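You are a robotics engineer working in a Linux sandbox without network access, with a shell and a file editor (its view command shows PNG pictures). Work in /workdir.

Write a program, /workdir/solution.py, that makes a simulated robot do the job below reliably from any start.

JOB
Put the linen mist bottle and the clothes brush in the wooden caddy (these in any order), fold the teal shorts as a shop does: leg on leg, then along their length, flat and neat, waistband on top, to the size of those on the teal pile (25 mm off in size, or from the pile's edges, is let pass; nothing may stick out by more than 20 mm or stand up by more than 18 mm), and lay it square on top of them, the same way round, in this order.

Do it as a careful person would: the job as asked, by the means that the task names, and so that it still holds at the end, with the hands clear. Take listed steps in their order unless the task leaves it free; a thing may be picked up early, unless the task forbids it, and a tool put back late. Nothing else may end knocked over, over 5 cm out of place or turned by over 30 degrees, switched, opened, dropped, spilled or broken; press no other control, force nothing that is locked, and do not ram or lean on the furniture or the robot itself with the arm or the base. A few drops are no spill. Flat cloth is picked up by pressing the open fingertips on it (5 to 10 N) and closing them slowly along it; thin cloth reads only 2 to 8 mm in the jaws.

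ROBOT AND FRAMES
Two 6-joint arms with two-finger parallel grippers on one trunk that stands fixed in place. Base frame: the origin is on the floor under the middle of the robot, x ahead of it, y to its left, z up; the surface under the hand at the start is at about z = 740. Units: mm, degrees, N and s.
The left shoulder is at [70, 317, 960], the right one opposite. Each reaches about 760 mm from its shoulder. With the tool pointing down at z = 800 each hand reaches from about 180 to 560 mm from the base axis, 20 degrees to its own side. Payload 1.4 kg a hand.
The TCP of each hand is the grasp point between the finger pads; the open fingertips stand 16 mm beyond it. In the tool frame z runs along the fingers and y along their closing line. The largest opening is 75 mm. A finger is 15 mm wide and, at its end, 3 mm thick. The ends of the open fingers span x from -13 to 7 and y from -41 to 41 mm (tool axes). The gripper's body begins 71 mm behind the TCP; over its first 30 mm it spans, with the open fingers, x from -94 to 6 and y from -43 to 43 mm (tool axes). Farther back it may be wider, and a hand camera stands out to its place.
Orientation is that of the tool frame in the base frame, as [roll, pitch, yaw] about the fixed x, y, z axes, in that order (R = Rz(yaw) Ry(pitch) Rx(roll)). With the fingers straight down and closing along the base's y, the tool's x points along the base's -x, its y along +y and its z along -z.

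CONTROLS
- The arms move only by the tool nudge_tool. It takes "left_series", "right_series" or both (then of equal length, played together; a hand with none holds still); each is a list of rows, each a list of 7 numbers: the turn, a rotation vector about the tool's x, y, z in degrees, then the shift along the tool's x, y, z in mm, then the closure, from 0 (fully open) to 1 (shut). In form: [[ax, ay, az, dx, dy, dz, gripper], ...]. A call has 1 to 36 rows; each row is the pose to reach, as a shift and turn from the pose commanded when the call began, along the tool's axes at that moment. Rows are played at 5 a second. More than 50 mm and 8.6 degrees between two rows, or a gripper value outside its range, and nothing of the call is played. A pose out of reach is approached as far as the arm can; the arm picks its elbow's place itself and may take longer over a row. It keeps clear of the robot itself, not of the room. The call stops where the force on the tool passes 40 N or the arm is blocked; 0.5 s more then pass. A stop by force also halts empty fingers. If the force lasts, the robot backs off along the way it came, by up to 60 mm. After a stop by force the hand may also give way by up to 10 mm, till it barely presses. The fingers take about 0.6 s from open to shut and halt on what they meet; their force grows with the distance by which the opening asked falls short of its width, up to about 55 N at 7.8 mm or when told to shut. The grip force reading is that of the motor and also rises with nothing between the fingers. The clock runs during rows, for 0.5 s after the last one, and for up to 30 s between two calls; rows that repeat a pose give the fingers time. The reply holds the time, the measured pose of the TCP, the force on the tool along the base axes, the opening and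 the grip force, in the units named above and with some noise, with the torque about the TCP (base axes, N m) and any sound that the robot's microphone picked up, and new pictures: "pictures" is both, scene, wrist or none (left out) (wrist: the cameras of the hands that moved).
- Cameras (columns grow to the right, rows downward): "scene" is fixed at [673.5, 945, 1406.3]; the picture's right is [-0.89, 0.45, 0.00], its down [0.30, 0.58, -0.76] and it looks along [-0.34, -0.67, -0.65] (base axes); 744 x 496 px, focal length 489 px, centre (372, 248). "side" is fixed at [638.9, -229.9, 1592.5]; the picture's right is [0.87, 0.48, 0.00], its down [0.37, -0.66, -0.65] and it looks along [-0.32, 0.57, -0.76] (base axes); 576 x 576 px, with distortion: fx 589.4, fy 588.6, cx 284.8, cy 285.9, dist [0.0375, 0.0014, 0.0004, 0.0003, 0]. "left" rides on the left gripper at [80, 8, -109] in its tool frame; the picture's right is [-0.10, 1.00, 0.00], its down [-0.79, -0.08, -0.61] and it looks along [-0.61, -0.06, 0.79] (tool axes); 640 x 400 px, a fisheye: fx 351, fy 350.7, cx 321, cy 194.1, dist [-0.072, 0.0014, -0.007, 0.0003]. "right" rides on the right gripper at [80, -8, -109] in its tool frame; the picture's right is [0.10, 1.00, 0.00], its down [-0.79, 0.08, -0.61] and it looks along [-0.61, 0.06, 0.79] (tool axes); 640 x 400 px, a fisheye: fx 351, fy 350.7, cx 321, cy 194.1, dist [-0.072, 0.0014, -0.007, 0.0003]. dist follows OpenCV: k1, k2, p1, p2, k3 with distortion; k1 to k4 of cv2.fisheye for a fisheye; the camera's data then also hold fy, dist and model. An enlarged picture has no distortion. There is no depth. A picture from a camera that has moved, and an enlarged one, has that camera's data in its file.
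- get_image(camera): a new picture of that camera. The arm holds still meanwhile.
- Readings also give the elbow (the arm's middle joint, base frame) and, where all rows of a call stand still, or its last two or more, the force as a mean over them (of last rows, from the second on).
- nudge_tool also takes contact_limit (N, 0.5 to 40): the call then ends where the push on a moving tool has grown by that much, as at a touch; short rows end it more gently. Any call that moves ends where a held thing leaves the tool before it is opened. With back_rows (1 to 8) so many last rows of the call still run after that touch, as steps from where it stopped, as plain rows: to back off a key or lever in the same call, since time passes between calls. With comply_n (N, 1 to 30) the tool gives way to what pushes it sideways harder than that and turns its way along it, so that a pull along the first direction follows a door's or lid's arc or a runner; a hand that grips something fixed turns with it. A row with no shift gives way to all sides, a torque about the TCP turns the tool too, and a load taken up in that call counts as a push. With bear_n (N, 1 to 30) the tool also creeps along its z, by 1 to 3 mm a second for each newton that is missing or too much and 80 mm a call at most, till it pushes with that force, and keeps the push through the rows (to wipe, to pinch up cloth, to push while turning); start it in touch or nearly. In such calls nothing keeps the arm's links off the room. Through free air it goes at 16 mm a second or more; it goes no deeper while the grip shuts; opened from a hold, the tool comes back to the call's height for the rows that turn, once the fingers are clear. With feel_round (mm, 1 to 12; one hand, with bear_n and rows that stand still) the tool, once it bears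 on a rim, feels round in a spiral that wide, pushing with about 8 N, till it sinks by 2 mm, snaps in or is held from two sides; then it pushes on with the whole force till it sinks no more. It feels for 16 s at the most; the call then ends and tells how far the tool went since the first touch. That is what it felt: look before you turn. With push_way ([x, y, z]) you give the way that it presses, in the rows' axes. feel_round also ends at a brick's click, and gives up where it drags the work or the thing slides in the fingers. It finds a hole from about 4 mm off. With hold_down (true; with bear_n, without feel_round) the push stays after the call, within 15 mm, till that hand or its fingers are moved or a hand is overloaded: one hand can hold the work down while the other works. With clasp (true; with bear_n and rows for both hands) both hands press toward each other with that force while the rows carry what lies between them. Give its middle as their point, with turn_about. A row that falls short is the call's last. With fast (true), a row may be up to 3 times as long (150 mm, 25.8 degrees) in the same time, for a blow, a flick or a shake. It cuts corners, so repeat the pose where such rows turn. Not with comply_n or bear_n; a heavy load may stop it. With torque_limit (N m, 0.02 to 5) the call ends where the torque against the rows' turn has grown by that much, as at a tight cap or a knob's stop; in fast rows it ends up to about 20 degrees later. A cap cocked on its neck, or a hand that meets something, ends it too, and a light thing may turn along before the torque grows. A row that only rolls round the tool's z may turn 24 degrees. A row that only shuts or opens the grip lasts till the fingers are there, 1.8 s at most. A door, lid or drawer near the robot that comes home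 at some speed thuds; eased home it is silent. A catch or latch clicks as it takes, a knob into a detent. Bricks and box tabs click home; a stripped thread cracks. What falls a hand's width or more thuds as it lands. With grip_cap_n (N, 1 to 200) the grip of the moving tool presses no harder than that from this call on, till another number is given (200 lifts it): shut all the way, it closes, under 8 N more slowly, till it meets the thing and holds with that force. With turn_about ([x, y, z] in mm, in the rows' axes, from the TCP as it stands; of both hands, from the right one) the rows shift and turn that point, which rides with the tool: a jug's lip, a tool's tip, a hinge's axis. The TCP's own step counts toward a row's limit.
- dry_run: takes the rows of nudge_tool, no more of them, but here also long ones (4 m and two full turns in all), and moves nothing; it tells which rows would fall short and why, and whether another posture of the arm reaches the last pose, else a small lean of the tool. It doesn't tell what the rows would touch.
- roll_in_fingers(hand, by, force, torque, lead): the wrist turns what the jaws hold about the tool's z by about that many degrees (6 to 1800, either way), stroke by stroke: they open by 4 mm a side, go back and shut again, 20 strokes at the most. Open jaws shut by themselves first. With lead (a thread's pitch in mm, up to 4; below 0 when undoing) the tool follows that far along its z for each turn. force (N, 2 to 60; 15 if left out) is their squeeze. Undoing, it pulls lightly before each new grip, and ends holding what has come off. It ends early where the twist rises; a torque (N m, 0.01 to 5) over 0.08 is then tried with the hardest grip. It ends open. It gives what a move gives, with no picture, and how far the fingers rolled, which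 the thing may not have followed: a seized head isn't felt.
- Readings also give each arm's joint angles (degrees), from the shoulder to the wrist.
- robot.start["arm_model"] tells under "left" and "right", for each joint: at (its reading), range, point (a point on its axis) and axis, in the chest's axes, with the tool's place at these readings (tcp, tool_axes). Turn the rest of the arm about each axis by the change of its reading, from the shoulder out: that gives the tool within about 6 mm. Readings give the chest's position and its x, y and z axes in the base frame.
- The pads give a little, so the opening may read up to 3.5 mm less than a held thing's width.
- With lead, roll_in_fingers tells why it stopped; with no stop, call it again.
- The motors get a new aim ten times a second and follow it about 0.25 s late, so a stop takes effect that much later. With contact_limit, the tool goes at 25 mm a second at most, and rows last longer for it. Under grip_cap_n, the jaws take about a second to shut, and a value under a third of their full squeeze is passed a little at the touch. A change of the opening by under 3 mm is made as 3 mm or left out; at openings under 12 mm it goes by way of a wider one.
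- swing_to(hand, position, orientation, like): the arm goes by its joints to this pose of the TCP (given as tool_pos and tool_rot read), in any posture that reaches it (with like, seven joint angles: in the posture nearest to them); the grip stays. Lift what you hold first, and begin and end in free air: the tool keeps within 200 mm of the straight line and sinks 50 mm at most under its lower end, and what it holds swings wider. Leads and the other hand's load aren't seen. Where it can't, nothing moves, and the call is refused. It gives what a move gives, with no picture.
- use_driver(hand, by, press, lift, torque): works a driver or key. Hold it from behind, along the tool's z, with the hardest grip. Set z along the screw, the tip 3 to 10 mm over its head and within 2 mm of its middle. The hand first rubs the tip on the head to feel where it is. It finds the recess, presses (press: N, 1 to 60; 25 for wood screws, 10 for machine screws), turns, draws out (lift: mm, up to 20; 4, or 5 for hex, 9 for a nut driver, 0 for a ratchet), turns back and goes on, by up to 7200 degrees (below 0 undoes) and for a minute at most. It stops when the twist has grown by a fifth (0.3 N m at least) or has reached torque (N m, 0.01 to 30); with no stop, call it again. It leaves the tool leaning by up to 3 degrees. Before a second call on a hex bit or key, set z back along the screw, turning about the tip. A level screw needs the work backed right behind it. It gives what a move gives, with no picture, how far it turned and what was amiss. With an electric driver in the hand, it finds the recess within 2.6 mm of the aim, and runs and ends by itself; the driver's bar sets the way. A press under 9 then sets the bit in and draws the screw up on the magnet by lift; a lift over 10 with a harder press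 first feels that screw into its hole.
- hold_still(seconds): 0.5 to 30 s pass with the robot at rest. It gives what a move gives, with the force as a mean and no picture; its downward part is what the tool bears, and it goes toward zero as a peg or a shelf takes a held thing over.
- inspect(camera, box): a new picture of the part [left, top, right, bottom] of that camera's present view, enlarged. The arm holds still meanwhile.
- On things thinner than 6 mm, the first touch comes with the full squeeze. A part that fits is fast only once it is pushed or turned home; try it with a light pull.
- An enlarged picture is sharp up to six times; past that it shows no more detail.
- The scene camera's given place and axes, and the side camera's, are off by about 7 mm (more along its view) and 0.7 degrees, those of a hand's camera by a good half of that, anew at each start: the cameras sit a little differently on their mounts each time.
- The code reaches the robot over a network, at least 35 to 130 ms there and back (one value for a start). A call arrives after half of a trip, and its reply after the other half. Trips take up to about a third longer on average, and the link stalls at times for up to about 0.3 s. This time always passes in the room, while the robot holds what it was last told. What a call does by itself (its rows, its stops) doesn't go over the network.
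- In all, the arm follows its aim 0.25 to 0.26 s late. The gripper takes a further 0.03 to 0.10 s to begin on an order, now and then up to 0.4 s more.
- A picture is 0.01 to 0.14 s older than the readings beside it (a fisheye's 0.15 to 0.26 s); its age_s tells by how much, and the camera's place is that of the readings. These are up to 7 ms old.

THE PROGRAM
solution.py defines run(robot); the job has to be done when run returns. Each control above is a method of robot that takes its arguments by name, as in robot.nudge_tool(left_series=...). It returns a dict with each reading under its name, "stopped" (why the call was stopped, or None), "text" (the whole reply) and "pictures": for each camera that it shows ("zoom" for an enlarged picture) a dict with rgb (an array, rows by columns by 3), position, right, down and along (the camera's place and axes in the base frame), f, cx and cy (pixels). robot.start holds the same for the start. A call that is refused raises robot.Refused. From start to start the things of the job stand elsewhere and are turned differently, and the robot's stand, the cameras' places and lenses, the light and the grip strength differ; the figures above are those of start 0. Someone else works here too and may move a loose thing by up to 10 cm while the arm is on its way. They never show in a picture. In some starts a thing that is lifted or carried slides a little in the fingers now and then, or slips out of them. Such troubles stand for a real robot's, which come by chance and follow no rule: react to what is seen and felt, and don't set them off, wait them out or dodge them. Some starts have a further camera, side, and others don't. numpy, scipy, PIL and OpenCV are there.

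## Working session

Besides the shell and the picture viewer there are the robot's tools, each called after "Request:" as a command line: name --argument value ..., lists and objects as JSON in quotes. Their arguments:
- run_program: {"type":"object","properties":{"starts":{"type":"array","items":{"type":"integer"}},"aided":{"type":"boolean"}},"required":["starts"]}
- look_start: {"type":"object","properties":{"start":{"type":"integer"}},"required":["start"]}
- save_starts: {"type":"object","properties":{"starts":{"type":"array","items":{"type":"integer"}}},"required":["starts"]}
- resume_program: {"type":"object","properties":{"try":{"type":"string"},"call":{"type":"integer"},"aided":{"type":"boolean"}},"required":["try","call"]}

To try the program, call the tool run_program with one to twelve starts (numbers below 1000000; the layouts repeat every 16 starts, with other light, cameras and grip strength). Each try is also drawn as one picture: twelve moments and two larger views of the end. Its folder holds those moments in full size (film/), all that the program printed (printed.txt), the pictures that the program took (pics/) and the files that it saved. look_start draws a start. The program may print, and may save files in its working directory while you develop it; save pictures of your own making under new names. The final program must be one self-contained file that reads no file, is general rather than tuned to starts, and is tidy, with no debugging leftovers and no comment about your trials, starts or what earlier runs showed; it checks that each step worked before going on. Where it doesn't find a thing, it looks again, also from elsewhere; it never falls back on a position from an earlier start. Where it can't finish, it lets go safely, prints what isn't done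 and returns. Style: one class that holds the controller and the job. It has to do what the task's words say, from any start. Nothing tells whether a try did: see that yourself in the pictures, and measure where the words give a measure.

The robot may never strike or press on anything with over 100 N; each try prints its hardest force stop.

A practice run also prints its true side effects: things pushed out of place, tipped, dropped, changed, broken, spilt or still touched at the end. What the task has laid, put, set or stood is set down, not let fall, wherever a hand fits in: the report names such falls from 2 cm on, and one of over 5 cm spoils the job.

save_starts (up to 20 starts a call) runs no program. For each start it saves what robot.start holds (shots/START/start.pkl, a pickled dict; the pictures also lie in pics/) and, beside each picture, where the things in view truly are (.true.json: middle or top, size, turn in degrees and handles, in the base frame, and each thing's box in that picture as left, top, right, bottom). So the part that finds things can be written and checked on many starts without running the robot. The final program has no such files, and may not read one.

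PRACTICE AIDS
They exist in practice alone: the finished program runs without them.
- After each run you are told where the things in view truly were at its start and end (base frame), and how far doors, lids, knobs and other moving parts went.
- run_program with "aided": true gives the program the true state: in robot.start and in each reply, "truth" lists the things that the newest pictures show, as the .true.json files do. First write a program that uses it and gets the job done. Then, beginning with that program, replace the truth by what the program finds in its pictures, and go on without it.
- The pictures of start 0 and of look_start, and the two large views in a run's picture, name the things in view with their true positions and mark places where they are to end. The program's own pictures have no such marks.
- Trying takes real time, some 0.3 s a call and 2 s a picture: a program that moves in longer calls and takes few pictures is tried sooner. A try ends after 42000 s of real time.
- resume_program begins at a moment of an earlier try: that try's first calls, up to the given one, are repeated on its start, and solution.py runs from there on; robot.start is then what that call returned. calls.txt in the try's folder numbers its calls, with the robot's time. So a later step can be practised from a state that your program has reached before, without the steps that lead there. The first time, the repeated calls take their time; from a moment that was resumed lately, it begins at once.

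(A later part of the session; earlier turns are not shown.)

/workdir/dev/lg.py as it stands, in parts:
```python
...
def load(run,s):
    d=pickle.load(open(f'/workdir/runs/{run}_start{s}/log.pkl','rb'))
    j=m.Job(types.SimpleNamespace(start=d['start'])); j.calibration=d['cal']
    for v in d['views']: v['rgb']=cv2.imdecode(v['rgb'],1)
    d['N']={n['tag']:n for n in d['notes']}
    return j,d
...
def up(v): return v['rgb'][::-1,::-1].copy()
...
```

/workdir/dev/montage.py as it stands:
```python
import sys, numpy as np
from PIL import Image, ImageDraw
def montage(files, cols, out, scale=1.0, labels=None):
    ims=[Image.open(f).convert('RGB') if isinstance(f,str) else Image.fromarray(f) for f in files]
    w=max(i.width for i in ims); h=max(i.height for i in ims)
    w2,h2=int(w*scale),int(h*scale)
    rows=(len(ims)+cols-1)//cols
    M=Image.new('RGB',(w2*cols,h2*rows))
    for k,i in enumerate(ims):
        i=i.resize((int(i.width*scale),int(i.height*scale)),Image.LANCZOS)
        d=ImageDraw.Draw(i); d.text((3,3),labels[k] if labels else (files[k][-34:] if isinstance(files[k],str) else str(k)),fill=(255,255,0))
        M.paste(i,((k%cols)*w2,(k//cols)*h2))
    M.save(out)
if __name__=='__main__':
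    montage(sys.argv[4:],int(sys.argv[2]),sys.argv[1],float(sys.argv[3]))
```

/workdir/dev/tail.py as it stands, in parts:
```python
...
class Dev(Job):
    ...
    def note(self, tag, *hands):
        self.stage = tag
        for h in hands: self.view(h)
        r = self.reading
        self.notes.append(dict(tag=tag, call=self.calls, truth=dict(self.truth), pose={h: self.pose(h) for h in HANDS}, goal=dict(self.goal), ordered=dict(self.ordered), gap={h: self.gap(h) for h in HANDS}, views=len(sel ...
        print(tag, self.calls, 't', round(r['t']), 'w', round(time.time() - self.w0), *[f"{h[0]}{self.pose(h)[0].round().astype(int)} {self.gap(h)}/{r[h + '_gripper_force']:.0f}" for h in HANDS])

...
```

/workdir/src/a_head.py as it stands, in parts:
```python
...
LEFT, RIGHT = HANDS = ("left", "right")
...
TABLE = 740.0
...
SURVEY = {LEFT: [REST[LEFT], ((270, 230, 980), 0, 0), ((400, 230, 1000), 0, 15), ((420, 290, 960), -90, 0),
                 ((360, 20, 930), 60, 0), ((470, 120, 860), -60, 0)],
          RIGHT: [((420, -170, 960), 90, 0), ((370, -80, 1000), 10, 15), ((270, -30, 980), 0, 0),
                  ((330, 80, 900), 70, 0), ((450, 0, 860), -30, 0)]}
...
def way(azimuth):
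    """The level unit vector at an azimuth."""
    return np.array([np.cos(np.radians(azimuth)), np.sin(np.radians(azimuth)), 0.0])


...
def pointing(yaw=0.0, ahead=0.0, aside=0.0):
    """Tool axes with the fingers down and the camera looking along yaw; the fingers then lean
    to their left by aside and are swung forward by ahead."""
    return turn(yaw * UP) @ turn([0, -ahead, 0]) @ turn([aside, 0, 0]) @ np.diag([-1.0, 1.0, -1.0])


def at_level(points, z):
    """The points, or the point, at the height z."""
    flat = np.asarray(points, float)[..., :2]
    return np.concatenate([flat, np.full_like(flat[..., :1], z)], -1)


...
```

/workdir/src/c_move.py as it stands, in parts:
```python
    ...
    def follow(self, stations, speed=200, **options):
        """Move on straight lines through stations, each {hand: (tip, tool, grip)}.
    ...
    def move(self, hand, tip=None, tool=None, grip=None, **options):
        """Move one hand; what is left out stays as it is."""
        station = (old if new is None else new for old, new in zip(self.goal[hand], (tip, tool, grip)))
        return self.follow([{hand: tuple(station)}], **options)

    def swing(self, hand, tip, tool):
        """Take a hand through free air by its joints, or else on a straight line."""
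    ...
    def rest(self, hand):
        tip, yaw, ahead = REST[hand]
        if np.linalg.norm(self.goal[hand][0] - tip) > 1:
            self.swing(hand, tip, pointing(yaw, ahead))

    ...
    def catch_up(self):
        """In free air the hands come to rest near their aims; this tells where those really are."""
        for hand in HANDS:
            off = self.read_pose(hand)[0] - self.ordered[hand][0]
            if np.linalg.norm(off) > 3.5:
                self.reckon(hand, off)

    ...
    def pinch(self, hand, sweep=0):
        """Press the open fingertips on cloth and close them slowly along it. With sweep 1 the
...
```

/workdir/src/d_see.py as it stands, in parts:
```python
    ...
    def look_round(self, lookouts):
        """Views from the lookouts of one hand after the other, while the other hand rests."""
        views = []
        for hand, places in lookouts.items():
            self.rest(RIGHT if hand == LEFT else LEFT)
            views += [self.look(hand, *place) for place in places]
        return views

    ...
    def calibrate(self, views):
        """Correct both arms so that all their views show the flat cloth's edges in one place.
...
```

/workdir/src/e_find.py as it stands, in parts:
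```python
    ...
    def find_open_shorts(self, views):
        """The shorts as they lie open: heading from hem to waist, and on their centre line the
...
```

```bash
cd /workdir && cat src/g_fold.py src/h_run.py dev/tail.py dev/x2.py dev/mk2.sh dev/lg.py dev/tr.py
```

```text
    # ---- the shorts ----

    def fold_leg_on_leg(self, shorts):
        """Take the shorts by their centre line, let both legs hang together and lay them down."""
        heading, hem, crotch, waist, _ = shorts
        ahead, left = way(heading), way(heading + 90)

        # The left hand lifts the crotch, which stands the inner edges of both legs face to face.
        self.rest(RIGHT)
        self.swing(LEFT, at_level(crotch + 23 * ahead, TABLE + 75), pointing(heading))
        self.swing(RIGHT, at_level(hem + 62 * ahead - 200 * left, TABLE + 145), pointing(heading))
        self.move(LEFT, at_level(crotch + 23 * ahead, TABLE + 16), grip=0)
        self.pinch(LEFT)
        self.note("crotch")
        seam, slanted = hem + 77 * ahead, pointing(heading, 0, 30)
        self.follow([{LEFT: (at_level(crotch + 53 * ahead - 2 * left, TABLE + 72), pointing(heading, -6, -10), 1),
                      RIGHT: (at_level(seam - 62 * left, TABLE + 106), slanted, 0)}], speed=150)
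        self.catch_up()

        # The right hand takes both edges near the hem, the left hand goes on to the waistband.
        self.follow([{RIGHT: (at_level(seam - 17 * left, TABLE + 86), slanted, 0.15)},
                     {RIGHT: (at_level(seam + 7 * left, TABLE + 26), slanted, 0.15)}], speed=150)
        self.note("ridge", RIGHT)
        self.move(RIGHT, grip=1)
        self.note("seam", RIGHT)
        self.move(LEFT, at_level(crotch + 48 * ahead, TABLE + 29), pointing(heading, -6, -14), speed=150)
        self.move(LEFT, grip=0.6)
        reaching = pointing(heading, 42)
        self.follow([{LEFT: (at_level(crotch + 60 * ahead + 8 * left, TABLE + 85), pointing(heading, -6, -18), 0.6)},
                     {LEFT: (at_level(crotch + 130 * ahead + 15 * left, TABLE + 115), pointing(heading, 0, -15), 0.25)},
                     {LEFT: (at_level(waist - 62 * ahead, TABLE + 98), reaching, 0.25)},
                     {LEFT: (at_level(waist - 22 * ahead, TABLE + 23), reaching, 0.25)}], speed=170)
        self.pinch(LEFT)
        self.note("waist", LEFT)

        span = np.linalg.norm(waist - hem) - 58

        def held(tip, yaw, roll=30, slack=0):
            return {RIGHT: (tip, pointing(yaw, 0, (30 - roll) / 2), 1),
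                    LEFT: (tip + (span - slack) * way(yaw) + 4 * UP, turn(-roll * way(yaw)) @ pointing(yaw, 42), 1)}

        self.follow([held(at_level(seam - 15 * ahead, TABLE + 59), heading, 10, 7)], speed=150)
        self.catch_up()
        start, end = np.array([250, -130, TABLE + 279]), np.array([285, 205, TABLE + 16])
        self.follow([held(np.array([262, 20, TABLE + 174]), 12), held(start, 25)])
        self.note("hang")
        self.follow([held(at_level(start + share * (end - start), end[2] + (start - end)[2] * (1 - share) ** 1.5),
                          25 - 17 * share) for share in np.linspace(0, 1, 15)[1:]], speed=230)
        self.note("laid")
        self.follow([{hand: (*self.goal[hand][:2], 0.55) for hand in HANDS}])
        self.follow([{hand: (self.goal[hand][0] + [0, 25, 70], self.goal[hand][1], 0.55) for hand in HANDS},
                     {hand: (self.goal[hand][0] + [-10, 25, 140], self.goal[hand][1], 0) for hand in HANDS}])

    def lay_plan(self, pile, span):
        """Where the left fingertips end, the heading at which the shorts are laid down, and
        where the left fingertips are at the end of that stroke."""
        corner, heading, _, _ = pile
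        end = corner + P["u"] * way(heading) - P["v"] * way(heading + 90)

        def beyond(tip, yaw):
            start = tip + P["stroke"] * way(yaw)
            tips = {LEFT: start, RIGHT: start - span * way(yaw + 90)}
            return max(np.linalg.norm((tips[hand] - self.arms[hand]["points"][0])[:2]) for hand in HANDS) - P["reach"]

        for yaw in heading + np.arange(P["least"], P["most"] + 1, 2):
            if beyond(end, yaw) < 0:
                break
        short = next(short for short in range(0, 400, 2) if beyond(end - short * way(yaw), yaw) < 0)
        return end, yaw, end - short * way(yaw)

    def fold_onto_pile(self, halved, pile):
        """Take the shorts by both ends of the cross fold, let the halves hang together, lay them
        down aslant over the pile's corner with the waistband on top, and turn them square."""
        corner, heading, cloth = halved
        ahead, left = way(heading), way(heading + 90)
        below = P["below"]
        width = np.percentile(cloth[np.abs(cloth[:, 0] - below - P["skew"]) < 6, 1], 99)
        edges = {LEFT: corner - below * ahead - 7 * left,
                 RIGHT: corner - (below + P["skew"]) * ahead - (width - 7) * left}
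        tools = {LEFT: pointing(heading, 0, -10), RIGHT: pointing(heading, 0, 10)}
        for hand in (RIGHT, LEFT):
            self.swing(hand, at_level(edges[hand], TABLE + 80), tools[hand])
        self.follow([{hand: (at_level(edges[hand], TABLE + 25), tools[hand], 0.33) for hand in HANDS}])
        self.pinch(LEFT, -1)
        self.pinch(RIGHT, 1)
        self.note("edges")
        tip = self.pose(LEFT)[0]
        span = np.linalg.norm((tip - self.pose(RIGHT)[0])[:2])

        def held(tip, yaw, z, lean=50):
            tip = at_level(tip, z)
            return {LEFT: (tip, pointing(yaw, 0, -lean), 1),
                    RIGHT: (tip - span * way(yaw + 90), pointing(yaw, 10, 17), 1)}

        self.follow([held(tip, heading, TABLE + 80, 35)], speed=150)
        self.catch_up()
        end, yaw, stop = self.lay_plan(pile, span)
        start, high, low = stop + P["stroke"] * way(yaw), P["high"], P["low"]
        print("plan", end.round(), round(pile[1], 1), round(yaw), stop.round(), "span", round(span), "width", round(width))
        self.follow([held(tip + 70 * ahead - 60 * left, heading, TABLE + 240), held(start, yaw, high)])
        self.note("hang2")
        self.follow([held(start + share * (stop - start), yaw, high + share * (low - high))
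                     for share in np.linspace(0, 1, 15)[1:]], speed=230)
        self.note("laid2", LEFT, RIGHT)
        last = pile[1] - P["lag"]
        self.follow([held(stop + min(1, 1.3 * share) * (end - stop), yaw + share * (last - yaw), low - 2)
                     for share in np.linspace(0, 1, int((yaw - last) / 3.2) + 2)[1:]])
        self.follow([held(end, last + share * P["lag"], low - 2) for share in np.linspace(0, 1, 5)[1:]])
        self.note("turned", LEFT, RIGHT)
        ahead, left = way(pile[1]), way(pile[1] + 90)
        self.follow([{hand: (*self.goal[hand][:2], 0.75) for hand in HANDS}])
        ways = {LEFT: (55 * left + 15 * UP, 115 * left + 95 * UP), RIGHT: (30 * UP - 40 * left, 110 * UP - 40 * left)}
        self.follow([{hand: (self.goal[hand][0] + ways[hand][step], self.goal[hand][1], 0.75) for hand in HANDS}
                     for step in (0, 1)], speed=120)
        self.move(LEFT, grip=0)
        self.rest(LEFT)

    def flatten(self, pile):
        """Press the cross fold flat with the shut fingertips."""
        corner, heading, _, _ = pile
        self.move(RIGHT, grip=1)
        for across in (250, 190, 130, 70, 25):
            spot = corner + 40 * way(heading) - across * way(heading + 90)
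            self.follow([{RIGHT: (at_level(spot, TABLE + z), pointing(heading), 1)} for z in (95, 55)])
            self.press(RIGHT, 12)
            self.move(RIGHT, at_level(spot, TABLE + 95))
        self.move(RIGHT, at_level(spot, TABLE + 160), grip=0)

    def work(self):
        views = self.look_round(SURVEY)
        self.calibrate(views)
        self.rest(RIGHT)
        self.stow("bottle", self.find_bottle, TABLE + 72, BOTTLE)
        self.stow("brush", self.find_brush, TABLE + 21, BRUSH[1])
        self.note("stowed")
        shorts = self.find_open_shorts(self.look_round(OVER_SHORTS))
        print("shorts", np.round(np.hstack(shorts)))
        self.fold_leg_on_leg(shorts)
        halved = self.find_halved_shorts(self.look_round(OVER_SHORTS))
        self.note("halved")
        print("halved", halved[0].round(), round(halved[1], 1), halved[2].min(0).round(), halved[2].max(0).round())
        pile = self.find_pile(self.look_round({RIGHT: OVER_PILE}), halved[0])
        print("pile", np.round(np.hstack(pile)))
        self.note("pile")
        self.fold_onto_pile(halved, pile)
        self.move(RIGHT, grip=0)
        self.look_round({RIGHT: OVER_PILE[:1]})
        self.note("released")
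        self.swing(RIGHT, at_level(pile[0] - 250 * way(pile[1] + 90), TABLE + 130), pointing(pile[1]))
        self.flatten(pile)
        self.look_round({RIGHT: OVER_PILE})
        self.note("end")


import types, sys, os, pickle, time, traceback, re
np.set_printoptions(suppress=True, linewidth=200)
P = dict(u=38, v=25, stroke=290, reach=725, least=30, most=66, below=268, skew=0, high=1020, low=790, lag=12)


class Dev(Job):
    def __init__(self, robot):
        super().__init__(types.SimpleNamespace(start=robot.start, Refused=robot.Refused))
        self.w0 = time.time(); self.views = []; self.trail = []; self.notes = []; self.truth = {}; self.calls = 0; self.stage = 'start'
        self.seen(robot.start); self.calls = 0
        for name in ('get_image', 'nudge_tool', 'swing_to', 'hold_still', 'dry_run', 'inspect'):
            setattr(self.robot, name, self.wrap(name, getattr(robot, name, None)))

    def wrap(self, name, f):
        def call(**k):
            try: r = f(**k)
            except self.robot.Refused as e:
                print('  REFUSED', self.calls, self.stage, name, str(e)[:200]); raise
            self.seen(r); return r
        return call

    def seen(self, reply):
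        self.calls += 1
        things = reply.get('truth') or []
        if reply.get('pictures'):
            for name in {t['name'] for t in things}: self.truth[name] = [t for t in things if t['name'] == name]
        if reply.get('stopped'): print('  STOP', self.calls, self.stage, reply['stopped'][:60])
        for k in reply:
            if 'out of reach' in k: print('  SHORT', self.calls, self.stage, k[:5], reply[k][:150]); assert 'other arm' not in reply[k] and 'body' not in reply[k]
        if 'left_tool_pos' in reply: self.trail.append((self.calls, {k: v for k, v in reply.items() if k not in ('pictures', 'truth', 'text', 'arm_model')}))

    def view(self, hand):
        v = super().view(hand)
        self.views.append(dict(v, rgb=cv2.imencode('.png', v['rgb'])[1], stage=self.stage, call=self.calls))
        return v

    def note(self, tag, *hands):
        self.stage = tag
        for h in hands: self.view(h)
        r = self.reading
        self.notes.append(dict(tag=tag, call=self.calls, truth=dict(self.truth), pose={h: self.pose(h) for h in HANDS}, goal=dict(self.goal), ordered=dict(self.ordered), gap={h: self.gap(h) for h in HANDS}, views=len(self.views)))
        print(tag, self.calls, 't', round(r['t']), 'w', round(time.time() - self.w0), *[f"{h[0]}{self.pose(h)[0].round().astype(int)} {self.gap(h)}/{r[h + '_gripper_force']:.0f}" for h in HANDS])

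    def save(self):
        pickle.dump(dict(views=self.views, trail=self.trail, notes=self.notes, cal=self.calibration, P=P, start={k: v for k, v in self.robot.start.items() if k != 'pictures'}), open('log.pkl', 'wb'))


def run(robot):
    out, sys.stdout = sys.stdout, open('log.txt', 'w', buffering=1)
    job = Dev(robot)
    try:
        job.work()
    except Exception:
        traceback.print_exc(file=sys.stdout); print('CRASH', file=out)
    job.save(); sys.stdout = out

def work(self):
    s = int(os.getcwd().split('start')[-1])
    dy, roll, lift = [(0,0,72),(0,0,72),(0,4,72),(0,-4,72),(5,0,72),(-5,0,72),(0,0,58),(0,0,58),(0,0,86),(0,0,72),(0,8,72),(0,4,58)][s % 16]
    views = self.look_round(SURVEY); self.calibrate(views)
    heading, hem, crotch, waist, _ = self.find_open_shorts(views)
    print(dy, roll, lift, crotch.round(), round(heading, 1))
    ahead, left = way(heading), way(heading + 90)
    self.rest(RIGHT); crotch = crotch + dy * left
    self.swing(LEFT, at_level(crotch + 23 * ahead, TABLE + 75), pointing(heading))
    seam, slanted = hem + 77 * ahead, pointing(heading - 10, 0, 38)
    self.swing(RIGHT, at_level(seam - 62 * left, TABLE + 106), slanted)
    self.move(LEFT, at_level(crotch + 23 * ahead, TABLE + 16), grip=0)
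    self.note('before', LEFT)
    self.pinch(LEFT)
    self.note("crotch", LEFT)
    self.move(LEFT, at_level(crotch + 53 * ahead, TABLE + lift), pointing(heading, -6, roll), speed=100)
    self.catch_up()
    self.note('lifted', LEFT, RIGHT)
    self.follow([{RIGHT: (at_level(seam - 24 * left, TABLE + 76), slanted, 0.15)},
                 {RIGHT: (at_level(seam + 7 * left, TABLE + 26), slanted, 0.15)}], speed=150)
    self.note("ridge", RIGHT)
    self.move(RIGHT, grip=1)
    self.note("seam", RIGHT)
Dev.work = work
#!/bin/bash
cd /workdir; cat src/[a-h]_*.py "${@:-dev/tail.py}" > solution.py; python3 -m py_compile solution.py && wc -l solution.py
import pickle, types, sys, glob, numpy as np, cv2
from montage import montage
np.set_printoptions(suppress=True,linewidth=200)
m=types.ModuleType('sol'); exec(''.join(open(f).read() for f in sorted(glob.glob('/workdir/src/[a-h]_*.py'))), m.__dict__)
def load(run,s):
    d=pickle.load(open(f'/workdir/runs/{run}_start{s}/log.pkl','rb'))
    j=m.Job(types.SimpleNamespace(start=d['start'])); j.calibration=d['cal']
    for v in d['views']: v['rgb']=cv2.imdecode(v['rgb'],1)
    d['N']={n['tag']:n for n in d['notes']}
    return j,d
def starts(run): return sorted(int(p.split('start')[1]) for p in glob.glob(f'/workdir/runs/{run}_start*'))
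def up(v): return v['rgb'][::-1,::-1].copy()
if __name__=='__main__':
    j,d=load(sys.argv[1],sys.argv[2]); a,b=map(int,sys.argv[3:5]); V=[v for v in d['views'] if a<=v['call']<=b]
    montage([up(v) for v in V],int(sys.argv[5]),'m2.png',float(sys.argv[6]),[f"{v['call']} {v['stage']}" for v in V])
from lg import *
def trail(run,s,a,b,h='left'):
    j,d=load(run,s)
    for c,r in d['trail']:
        if a<=c<=b:
            j.reading=r; p,T=j.pose(h); print(c,r['t'],p.round(),'F',np.round(r[h+'_contact_force']),r[h+'_finger_gap'],r[h+'_gripper_force'],(r['stopped'] or '')[:90])
if __name__=='__main__': trail(sys.argv[1],sys.argv[2],int(sys.argv[3]),int(sys.argv[4]),*sys.argv[5:])
```

```bash
cd /workdir && ls runs | tail -30; ls dev/*.png; ls runs/036_start0 runs/036_start0/film; cat runs/036_start*/log.txt | grep -E "^(\-?[0-9]|crotch|seam)"
```

```text
031_start2
031_start3
031_start4
031_start5
031_start7
031_start9
032_start12
032_start9
033_start9
034_start9
035_start0
035_start1
035_start12
035_start14
035_start2
035_start4
035_start7
035_start9
036_start0
036_start1
036_start10
036_start11
036_start2
036_start3
036_start4
036_start5
036_start6
036_start7
036_start8
036_start9
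dev/m1.png
dev/m2.png
runs/036_start0:
calls.txt
film
film.png
log.pkl
log.txt
pics
printed.txt
solution.py

runs/036_start0/film:
00_0s.png
01_5s.png
02_5s.png
03_11s.png
04_16s.png
05_16s.png
06_24s.png
07_24s.png
08_30s.png
09_36s.png
10_36s.png
11_39s.png
0 0 72 [402. 100.   0.] -0.4
crotch 33 t 34 w 227 l[423 100 743] 7.3/38 r[291  39 846] 74.9/0
seam 40 t 39 w 380 l[455 101 810] 7.3/38 r[292 107 766] 3.6/55
0 0 72 [404.  98.   0.] -0.0
crotch 33 t 34 w 232 l[425  99 742] 7.7/35 r[292  36 846] 74.9/0
seam 40 t 39 w 374 l[457 100 810] 7.7/34 r[294 105 766] 3.5/58
0 8 72 [400.  98.   0.] -0.3
crotch 33 t 34 w 220 l[421  93 743] 4.4/13 r[287  36 846] 75.0/0
seam 40 t 39 w 329 l[453  98 812] 4.4/12 r[290 105 767] 0.0/43
0 4 58 [398. 101.   0.] -1.0
crotch 33 t 33 w 212 l[419 100 740] 7.3/40 r[286  39 846] 74.9/0
seam 40 t 42 w 456 l[450 100 795] 7.3/39 r[287 109 766] 3.8/20
0 4 72 [406.  97.   0.] -0.0
crotch 33 t 33 w 219 l[427  98 744] 6.5/33 r[296  36 846] 75.0/0
seam 40 t 37 w 335 l[459  98 810] 6.4/32 r[296 105 765] 3.7/53
0 -4 72 [402.  98.   0.] -0.3
crotch 33 t 32 w 219 l[423  97 740] 7.7/33 r[289  34 845] 74.9/0
seam 40 t 37 w 354 l[455  98 809] 7.7/32 r[290 104 766] 3.5/58
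5 0 72 [402. 100.   0.] -0.5
crotch 33 t 38 w 384 l[424 102 744] 6.1/21 r[290  38 846] 74.9/0
seam 40 t 43 w 476 l[455 104 810] 4.9/58 r[291 108 766] 0.0/44
-5 0 72 [402.  98.   0.] -0.5
crotch 33 t 34 w 246 l[422  93 743] 7.5/34 r[292  36 846] 75.0/0
seam 40 t 38 w 370 l[455  93 811] 7.5/33 r[292 103 767] 3.6/53
0 0 58 [402. 101.   0.] -0.5
crotch 33 t 34 w 207 l[423 101 740] 5.8/31 r[290  38 845] 75.0/0
seam 40 t 38 w 318 l[455 102 796] 5.6/31 r[290 107 766] 0.0/36
0 0 58 [400. 100.   0.] -0.3
crotch 33 t 32 w 228 l[420  99 742] 7.4/36 r[288  38 845] 75.0/0
seam 40 t 37 w 372 l[452  99 796] 7.4/35 r[286 108 766] 3.4/58
0 0 86 [402. 100.   0.] -0.6
crotch 33 t 33 w 209 l[423 100 742] 5.1/56 r[291  38 846] 75.0/0
seam 40 t 38 w 314 l[456 100 822] 4.8/56 r[292 108 769] 0.0/42
0 0 72 [406. 101.   0.] -0.4
crotch 33 t 35 w 234 l[426 101 744] 6.6/27 r[294  38 845] 75.0/0
seam 40 t 39 w 376 l[458 101 810] 6.6/28 r[295 107 766] 3.7/53grep: warning: stray \ before -
```

View /workdir/start0/pics/000_side.png

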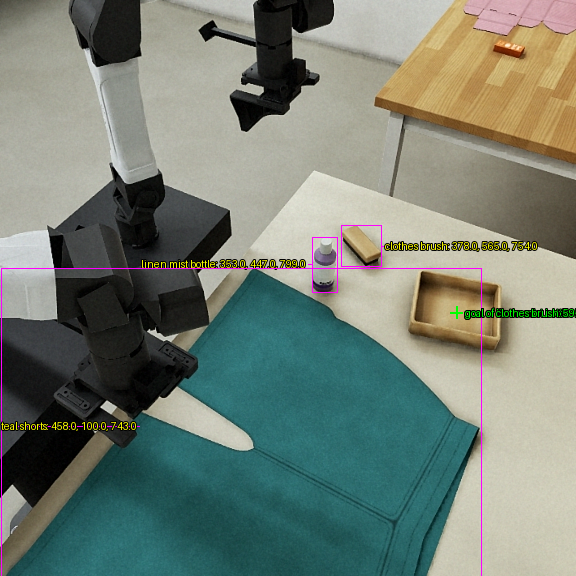

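View /workdir/dev/m2.png

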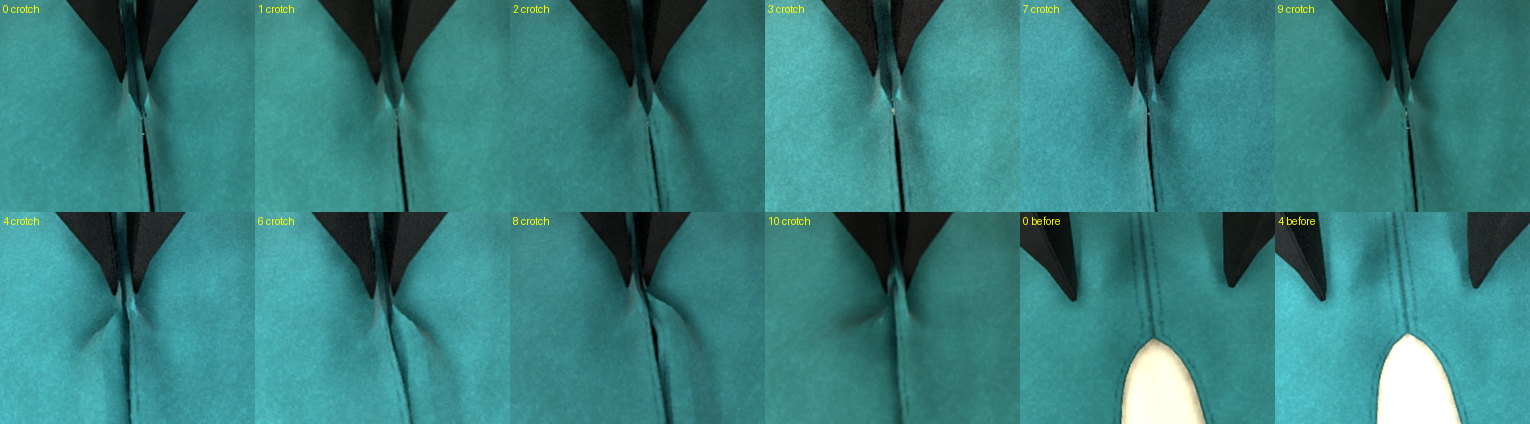

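```bash
cd /workdir && cat > dev/x3.py <<'EOF'

def work(self):
    s = int(os.getcwd().split('start')[-1])
    opening, off = [(75, 42), (55, 23), (42, 20), (55, 40)][s % 4]
    views = self.look_round(SURVEY); self.calibrate(views)
    heading, hem, crotch, waist, _ = self.find_open_shorts(views)
    print('P', opening, off, crotch.round(), round(heading, 1))
    ahead, left = way(heading), way(heading + 90)
    self.rest(RIGHT)
    self.swing(LEFT, at_level(crotch + off * ahead, TABLE + 75), pointing(heading))
    seam, slanted = hem + 77 * ahead, pointing(heading - 10, 0, 38)
    self.swing(RIGHT, at_level(seam - 62 * left, TABLE + 106), slanted)
    self.move(LEFT, at_level(crotch + off * ahead, TABLE + 16), grip=1 - opening / 75)
    self.note('before', LEFT)
    self.pinch(LEFT)
    self.note("crotch", LEFT)
    self.move(LEFT, at_level(crotch + (off + 30) * ahead, TABLE + 66 + (75 - opening) / 2), pointing(heading, -6, 0), speed=100)
    self.catch_up()
    self.note('lifted', LEFT, RIGHT)
    self.follow([{RIGHT: (at_level(seam - 24 * left, TABLE + 76), slanted, 0.15)},
                 {RIGHT: (at_level(seam + 7 * left, TABLE + 26), slanted, 0.15)}], speed=150)
    self.note("ridge", RIGHT)
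    self.move(RIGHT, grip=1)
    self.note("seam", RIGHT)
Dev.work = work
EOF
dev/mk2.sh dev/tail.py dev/x3.py
```

```text
916 solution.py
```

Request:
run_program --starts '[0,1,2,3,4,5,6,7,8,9,10,11]' --aided true

```text
start 0: the program ran to its end; ended at 41 s after 40 calls; force stops 0; side effects: shorts teal is still touched; picture: runs/037_start0/film.png
truly, at the start (base frame, mm): linen mist bottle middle [353.0, 447.0, 799.0], turned -89.0 degrees; wooden caddy top [592.0, 499.0, 746.0], turned -76.0 degrees; clothes brush middle [378.0, 565.0, 754.0], turned -31.0 degrees; teal shorts middle [458.0, 100.0, 743.0], its own corners (two of the hem, then the upper outer ends) [[220.0, 417.0, 746.0], [220.0, -217.0, 746.0], [700.0, -98.0, 747.0], [699.0, 295.0, 751.0]], the middle of its top edge [700.0, 100.0, 742.0], 100% lying open
truly, at the end (base frame, mm): linen mist bottle middle [353.0, 447.0, 799.0], turned -89.0 degrees; wooden caddy top [592.0, 499.0, 746.0], turned -76.0 degrees; clothes brush middle [378.0, 565.0, 754.0], turned -31.0 degrees; teal shorts middle [468.0, 102.0, 751.0], its own corners (two of the hem, then the upper outer ends) [[218.0, 337.0, 745.0], [211.0, -121.0, 744.0], [682.0, -95.0, 745.0], [682.0, 290.0, 750.0]], the middle of its top edge [709.0, 100.0, 742.0], 85% lying open; wooden caddy middle [592.0, 499.0, 757.0], turned -76.0 degrees

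start 1: the program ran to its end; ended at 38 s after 40 calls; force stops 0; side effects: shorts teal is still touched; picture: runs/037_start1/film.png
truly, at the start (base frame, mm): linen mist bottle middle [310.0, 467.0, 799.0], turned -114.0 degrees; wooden caddy top [531.0, 526.0, 746.0], turned -54.0 degrees; clothes brush middle [329.0, 539.0, 754.0], turned -16.0 degrees; teal shorts middle [458.0, 100.0, 743.0], its own corners (two of the hem, then the upper outer ends) [[220.0, 417.0, 746.0], [220.0, -217.0, 746.0], [700.0, -98.0, 747.0], [699.0, 295.0, 751.0]], the middle of its top edge [700.0, 100.0, 742.0], 100% lying open; wooden caddy middle [531.0, 526.0, 757.0], turned -54.0 degrees
truly, at the end (base frame, mm): linen mist bottle middle [310.0, 467.0, 799.0], turned -114.0 degrees; wooden caddy top [531.0, 526.0, 746.0], turned -54.0 degrees; clothes brush middle [329.0, 539.0, 754.0], turned -16.0 degrees; teal shorts middle [464.0, 105.0, 750.0], its own corners (two of the hem, then the upper outer ends) [[213.0, 346.0, 745.0], [195.0, -104.0, 742.0], [686.0, -100.0, 745.0], [690.0, 294.0, 750.0]], the middle of its top edge [702.0, 99.0, 742.0], 88% lying open; wooden caddy middle [531.0, 526.0, 757.0], turned -54.0 degrees

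start 2: the program ran to its end; ended at 37 s after 40 calls; force stops 0; side effects: shorts teal is still touched; picture: runs/037_start2/film.png
truly, at the start (base frame, mm): linen mist bottle middle [288.0, 453.0, 799.0], turned -79.0 degrees; wooden caddy top [581.0, 505.0, 746.0], turned -92.0 degrees; clothes brush middle [392.0, 534.0, 754.0], turned 22.0 degrees; teal shorts middle [458.0, 100.0, 743.0], its own corners (two of the hem, then the upper outer ends) [[220.0, 417.0, 746.0], [220.0, -217.0, 746.0], [700.0, -98.0, 747.0], [699.0, 295.0, 751.0]], the middle of its top edge [700.0, 100.0, 742.0], 100% lying open; wooden caddy middle [581.0, 505.0, 757.0], turned -92.0 degrees
truly, at the end (base frame, mm): linen mist bottle middle [288.0, 453.0, 799.0], turned -79.0 degrees; wooden caddy top [581.0, 505.0, 746.0], turned -92.0 degrees; clothes brush middle [392.0, 534.0, 754.0], turned 22.0 degrees; teal shorts middle [462.0, 102.0, 752.0], its own corners (two of the hem, then the upper outer ends) [[209.0, 346.0, 744.0], [205.0, -135.0, 744.0], [686.0, -97.0, 745.0], [688.0, 293.0, 750.0]], the middle of its top edge [700.0, 100.0, 742.0], 89% lying open; wooden caddy middle [581.0, 505.0, 757.0], turned -92.0 degrees

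start 3: the program ran to its end; ended at 37 s after 40 calls; force stops 0; side effects: shorts teal is still touched; picture: runs/037_start3/film.png
truly, at the start (base frame, mm): linen mist bottle middle [280.0, 467.0, 799.0], turned -96.0 degrees; wooden caddy top [535.0, 512.0, 746.0], turned -124.0 degrees; clothes brush middle [284.0, 559.0, 754.0], turned 7.0 degrees; teal shorts middle [458.0, 100.0, 743.0], its own corners (two of the hem, then the upper outer ends) [[220.0, 417.0, 746.0], [220.0, -217.0, 746.0], [700.0, -98.0, 747.0], [699.0, 295.0, 751.0]], the middle of its top edge [700.0, 100.0, 742.0], 100% lying open; wooden caddy middle [535.0, 512.0, 757.0], turned -124.0 degrees
truly, at the end (base frame, mm): linen mist bottle middle [280.0, 467.0, 799.0], turned -96.0 degrees; wooden caddy top [535.0, 512.0, 746.0], turned -124.0 degrees; clothes brush middle [284.0, 559.0, 754.0], turned 7.0 degrees; teal shorts middle [468.0, 105.0, 750.0], its own corners (two of the hem, then the upper outer ends) [[216.0, 349.0, 745.0], [206.0, -123.0, 743.0], [690.0, -97.0, 745.0], [690.0, 293.0, 750.0]], the middle of its top edge [704.0, 100.0, 742.0], 89% lying open; wooden caddy middle [535.0, 512.0, 757.0], turned -124.0 degrees

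start 4: the program ran to its end; ended at 43 s after 40 calls; force stops 0; side effects: shorts teal is still touched; picture: runs/037_start4/film.png
truly, at the start (base frame, mm): linen mist bottle middle [400.0, 465.0, 799.0], turned -82.0 degrees; wooden caddy top [556.0, 512.0, 746.0], turned -114.0 degrees; clothes brush middle [377.0, 578.0, 754.0], turned 20.0 degrees; teal shorts middle [458.0, 100.0, 743.0], its own corners (two of the hem, then the upper outer ends) [[220.0, 417.0, 746.0], [220.0, -217.0, 746.0], [700.0, -98.0, 747.0], [699.0, 295.0, 751.0]], the middle of its top edge [700.0, 100.0, 742.0], 100% lying open; wooden caddy middle [556.0, 512.0, 757.0], turned -114.0 degrees
truly, at the end (base frame, mm): linen mist bottle middle [400.0, 465.0, 799.0], turned -82.0 degrees; wooden caddy top [556.0, 512.0, 746.0], turned -114.0 degrees; clothes brush middle [377.0, 578.0, 754.0], turned 20.0 degrees; teal shorts middle [468.0, 101.0, 751.0], its own corners (two of the hem, then the upper outer ends) [[216.0, 336.0, 745.0], [211.0, -125.0, 744.0], [684.0, -96.0, 745.0], [682.0, 291.0, 750.0]], the middle of its top edge [709.0, 100.0, 742.0], 86% lying open; wooden caddy middle [556.0, 512.0, 757.0], turned -114.0 degrees

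start 5: the program ran to its end; ended at 42 s after 40 calls; force stops 0; side effects: shorts teal is still touched; picture: runs/037_start5/film.png
truly, at the start (base frame, mm): linen mist bottle middle [456.0, 432.0, 799.0], turned -91.0 degrees; wooden caddy top [592.0, 512.0, 746.0], turned -68.0 degrees; clothes brush middle [263.0, 469.0, 754.0], turned -16.0 degrees; teal shorts middle [458.0, 100.0, 743.0], its own corners (two of the hem, then the upper outer ends) [[220.0, 417.0, 746.0], [220.0, -217.0, 746.0], [700.0, -98.0, 747.0], [699.0, 295.0, 751.0]], the middle of its top edge [700.0, 100.0, 742.0], 100% lying open; wooden caddy middle [592.0, 512.0, 757.0], turned -68.0 degrees
truly, at the end (base frame, mm): linen mist bottle middle [456.0, 432.0, 799.0], turned -91.0 degrees; wooden caddy top [592.0, 512.0, 746.0], turned -68.0 degrees; clothes brush middle [263.0, 469.0, 754.0], turned -16.0 degrees; teal shorts middle [465.0, 106.0, 751.0], its own corners (two of the hem, then the upper outer ends) [[212.0, 344.0, 745.0], [201.0, -109.0, 742.0], [686.0, -97.0, 746.0], [688.0, 292.0, 750.0]], the middle of its top edge [703.0, 101.0, 742.0], 87% lying open; wooden caddy middle [592.0, 512.0, 757.0], turned -68.0 degrees

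start 6: the program ran to its end; ended at 37 s after 40 calls; force stops 0; side effects: shorts teal is still touched; picture: runs/037_start6/film.png
truly, at the start (base frame, mm): linen mist bottle middle [367.0, 472.0, 799.0], turned -84.0 degrees; wooden caddy top [576.0, 516.0, 746.0], turned -61.0 degrees; clothes brush middle [351.0, 554.0, 754.0], turned -26.0 degrees; teal shorts middle [458.0, 100.0, 743.0], its own corners (two of the hem, then the upper outer ends) [[220.0, 417.0, 746.0], [220.0, -217.0, 746.0], [700.0, -98.0, 747.0], [699.0, 295.0, 751.0]], the middle of its top edge [700.0, 100.0, 742.0], 100% lying open; wooden caddy middle [576.0, 516.0, 757.0], turned -61.0 degrees
truly, at the end (base frame, mm): linen mist bottle middle [367.0, 472.0, 799.0], turned -84.0 degrees; wooden caddy top [576.0, 516.0, 746.0], turned -61.0 degrees; clothes brush middle [351.0, 554.0, 754.0], turned -26.0 degrees; teal shorts middle [464.0, 105.0, 752.0], its own corners (two of the hem, then the upper outer ends) [[212.0, 344.0, 745.0], [196.0, -113.0, 743.0], [687.0, -98.0, 745.0], [689.0, 293.0, 750.0]], the middle of its top edge [702.0, 100.0, 742.0], 88% lying open; wooden caddy middle [576.0, 516.0, 757.0], turned -61.0 degrees

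start 7: the program ran to its end; ended at 45 s after 40 calls; force stops 0; side effects: shorts teal is still touched; picture: runs/037_start7/film.png
truly, at the start (base frame, mm): linen mist bottle middle [301.0, 455.0, 799.0], turned -109.0 degrees; wooden caddy top [526.0, 516.0, 746.0], turned -63.0 degrees; clothes brush middle [266.0, 544.0, 754.0], turned -46.0 degrees; teal shorts middle [458.0, 100.0, 743.0], its own corners (two of the hem, then the upper outer ends) [[220.0, 417.0, 746.0], [220.0, -217.0, 746.0], [700.0, -98.0, 747.0], [699.0, 295.0, 751.0]], the middle of its top edge [700.0, 100.0, 742.0], 100% lying open; wooden caddy middle [526.0, 516.0, 757.0], turned -63.0 degrees
truly, at the end (base frame, mm): linen mist bottle middle [301.0, 455.0, 799.0], turned -109.0 degrees; wooden caddy top [526.0, 516.0, 746.0], turned -63.0 degrees; clothes brush middle [266.0, 544.0, 754.0], turned -46.0 degrees; teal shorts middle [469.0, 97.0, 752.0], its own corners (two of the hem, then the upper outer ends) [[212.0, 322.0, 750.0], [213.0, -135.0, 744.0], [689.0, -96.0, 745.0], [686.0, 292.0, 752.0]], the middle of its top edge [704.0, 99.0, 742.0], 87% lying open; wooden caddy middle [526.0, 516.0, 757.0], turned -63.0 degrees

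start 8: the program ran to its end; ended at 42 s after 40 calls; force stops 0; side effects: shorts teal is still touched; picture: runs/037_start8/film.png
truly, at the start (base frame, mm): linen mist bottle middle [395.0, 433.0, 799.0], turned -83.0 degrees; wooden caddy top [598.0, 467.0, 746.0], turned -67.0 degrees; clothes brush middle [321.0, 576.0, 754.0], turned -43.0 degrees; teal shorts middle [458.0, 100.0, 743.0], its own corners (two of the hem, then the upper outer ends) [[220.0, 417.0, 746.0], [220.0, -217.0, 746.0], [700.0, -98.0, 747.0], [699.0, 295.0, 751.0]], the middle of its top edge [700.0, 100.0, 742.0], 100% lying open
truly, at the end (base frame, mm): linen mist bottle middle [395.0, 433.0, 799.0], turned -83.0 degrees; wooden caddy top [598.0, 467.0, 746.0], turned -67.0 degrees; clothes brush middle [321.0, 576.0, 754.0], turned -43.0 degrees; teal shorts middle [469.0, 102.0, 751.0], its own corners (two of the hem, then the upper outer ends) [[218.0, 335.0, 745.0], [208.0, -119.0, 743.0], [685.0, -97.0, 745.0], [683.0, 290.0, 750.0]], the middle of its top edge [711.0, 99.0, 742.0], 85% lying open; wooden caddy middle [598.0, 467.0, 757.0], turned -67.0 degrees

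start 9: the program ran to its end; ended at 39 s after 40 calls; force stops 0; side effects: shorts teal is still touched; picture: runs/037_start9/film.png
truly, at the start (base frame, mm): linen mist bottle middle [380.0, 464.0, 799.0], turned -88.0 degrees; wooden caddy top [541.0, 495.0, 746.0], turned -97.0 degrees; clothes brush middle [281.0, 529.0, 754.0], turned -15.0 degrees; teal shorts middle [458.0, 100.0, 743.0], its own corners (two of the hem, then the upper outer ends) [[220.0, 417.0, 746.0], [220.0, -217.0, 746.0], [700.0, -98.0, 747.0], [699.0, 295.0, 751.0]], the middle of its top edge [700.0, 100.0, 742.0], 100% lying open; wooden caddy middle [541.0, 495.0, 757.0], turned -97.0 degrees
truly, at the end (base frame, mm): linen mist bottle middle [380.0, 464.0, 799.0], turned -88.0 degrees; wooden caddy top [541.0, 495.0, 746.0], turned -97.0 degrees; clothes brush middle [281.0, 529.0, 754.0], turned -15.0 degrees; teal shorts middle [466.0, 102.0, 749.0], its own corners (two of the hem, then the upper outer ends) [[211.0, 344.0, 745.0], [206.0, -134.0, 743.0], [690.0, -97.0, 745.0], [690.0, 293.0, 750.0]], the middle of its top edge [700.0, 100.0, 742.0], 90% lying open; wooden caddy middle [541.0, 495.0, 757.0], turned -97.0 degrees

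start 10: the program ran to its end; ended at 42 s after 40 calls; force stops 0; side effects: shorts teal is still touched; picture: runs/037_start10/film.png
truly, at the start (base frame, mm): linen mist bottle middle [427.0, 440.0, 799.0], turned -110.0 degrees; wooden caddy top [591.0, 494.0, 746.0], turned -106.0 degrees; clothes brush middle [302.0, 542.0, 754.0], turned -45.0 degrees; teal shorts middle [458.0, 100.0, 743.0], its own corners (two of the hem, then the upper outer ends) [[220.0, 417.0, 746.0], [220.0, -217.0, 746.0], [700.0, -98.0, 747.0], [699.0, 295.0, 751.0]], the middle of its top edge [700.0, 100.0, 742.0], 100% lying open
truly, at the end (base frame, mm): linen mist bottle middle [427.0, 440.0, 799.0], turned -110.0 degrees; wooden caddy top [591.0, 494.0, 746.0], turned -106.0 degrees; clothes brush middle [302.0, 542.0, 754.0], turned -45.0 degrees; teal shorts middle [465.0, 102.0, 751.0], its own corners (two of the hem, then the upper outer ends) [[210.0, 339.0, 745.0], [200.0, -120.0, 743.0], [690.0, -98.0, 745.0], [688.0, 293.0, 750.0]], the middle of its top edge [702.0, 99.0, 742.0], 88% lying open; wooden caddy middle [591.0, 494.0, 757.0], turned -106.0 degrees

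start 11: the program ran to its end; ended at 37 s after 40 calls; force stops 0; side effects: shorts teal is still touched; picture: runs/037_start11/film.png
truly, at the start (base frame, mm): linen mist bottle middle [393.0, 449.0, 799.0], turned -67.0 degrees; wooden caddy top [559.0, 512.0, 746.0], turned -94.0 degrees; clothes brush middle [393.0, 604.0, 754.0], turned 18.0 degrees; teal shorts middle [458.0, 100.0, 743.0], its own corners (two of the hem, then the upper outer ends) [[220.0, 417.0, 746.0], [220.0, -217.0, 746.0], [700.0, -98.0, 747.0], [699.0, 295.0, 751.0]], the middle of its top edge [700.0, 100.0, 742.0], 100% lying open; wooden caddy middle [559.0, 512.0, 757.0], turned -94.0 degrees
truly, at the end (base frame, mm): linen mist bottle middle [393.0, 449.0, 799.0], turned -67.0 degrees; wooden caddy top [559.0, 512.0, 746.0], turned -94.0 degrees; clothes brush middle [393.0, 604.0, 754.0], turned 18.0 degrees; teal shorts middle [468.0, 98.0, 751.0], its own corners (two of the hem, then the upper outer ends) [[211.0, 329.0, 746.0], [213.0, -135.0, 744.0], [689.0, -96.0, 745.0], [684.0, 290.0, 752.0]], the middle of its top edge [703.0, 99.0, 742.0], 87% lying open; wooden caddy middle [559.0, 512.0, 757.0], turned -94.0 degrees
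```

```bash
cd /workdir && cat > dev/sm.sh <<'EOF'
#!/bin/bash
# sm.sh run regex : one line per start
for d in $(ls -d /workdir/runs/$1_start* | sort -t t -k3 -n); do echo -n "${d##*start}: "; grep -E "$2" $d/log.txt | sed -E 's/ [0-9]+ t [0-9]+ w [0-9]+//; s/ +/ /g' | tr '\n' '|'; echo; done
EOF
chmod +x dev/sm.sh; dev/sm.sh 037 "^(P|seam|Trace)"; cd dev; python3 -c "
from lg import *
ims=[];lab=[]
for s in [0,4,8,1,5,9,2,6,10,3,7,11]:
    j,d=load('037',s); v=[v for v in d['views'] if v['stage']=='lifted' and v['hand']=='left'][0]
    ims.append(up(v)[60:400,150:490]); lab.append(str(s))
montage(ims,6,'m2.png',0.75,lab)
"
```

```text
0: P 75 42 [404. 100. 0.] -0.4|seam l[475 100 803] 3.9/55 r[291 107 765] 3.6/54|
1: P 55 23 [404. 98. 0.] -0.0|seam l[457 98 814] 3.8/58 r[295 103 767] 3.1/58|
2: P 42 20 [406. 98. 0.] -0.3|seam l[458 99 821] 4.3/53 r[294 104 767] 3.5/53|
3: P 55 40 [404. 99. 0.] -0.3|seam l[474 98 815] 3.5/58 r[293 103 766] 3.5/58|
4: P 75 42 [402. 99. 0.] -0.6|seam l[475 99 803] 4.6/12 r[292 108 766] 3.4/58|
5: P 55 23 [402. 99. 0.] -0.4|seam l[455 99 816] 4.1/53 r[293 105 766] 3.6/54|
6: P 42 20 [404. 100. 0.] -0.4|seam l[454 101 820] 4.2/51 r[292 107 767] 3.6/51|
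7: P 55 40 [398. 100. 0.] -0.4|seam l[468 100 814] 6.2/26 r[289 104 765] 4.6/20|
8: P 75 42 [402. 100. 0.] -0.8|seam l[473 100 803] 4.6/14 r[290 107 768] 3.3/56|
9: P 55 23 [404. 102. 0.] -0.4|seam l[456 101 811] 4.1/53 r[293 109 766] 2.8/52|
10: P 42 20 [402. 99. 0.] -0.4|seam l[453 98 819] 4.0/57 r[290 105 766] 4.2/10|
11: P 55 40 [400. 101. 0.] -0.8|seam l[470 101 815] 3.8/57 r[288 108 765] 0.0/44|
```

View /workdir/dev/m2.png

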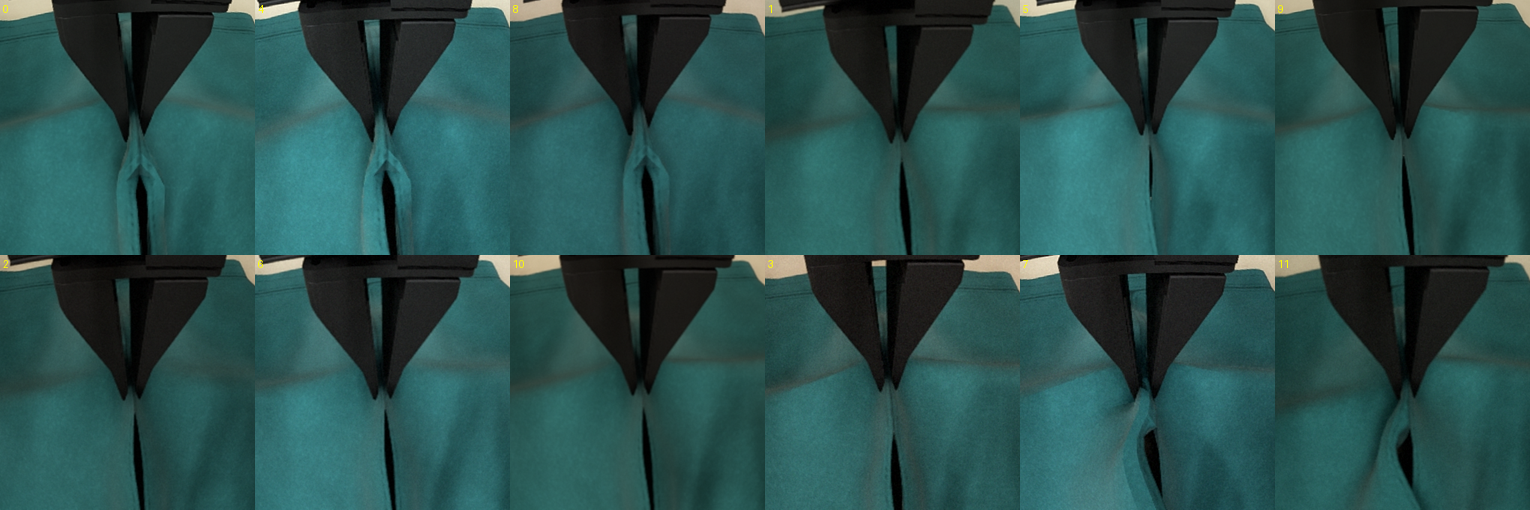

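```bash
cd /workdir/dev; python3 -c "
from lg import *
ims=[];lab=[]
for st in ('lifted','seam'):
  for s in [0,4,1,5,9,2,6,10]:
    j,d=load('037',s); v=[v for v in d['views'] if v['stage']==st and v['hand']=='right'][0]
    ims.append(up(v)[0:400,60:560]); lab.append(str(s)+st)
montage(ims,4,'m2.png',0.7,lab)
"
```

```text
(no output)
```

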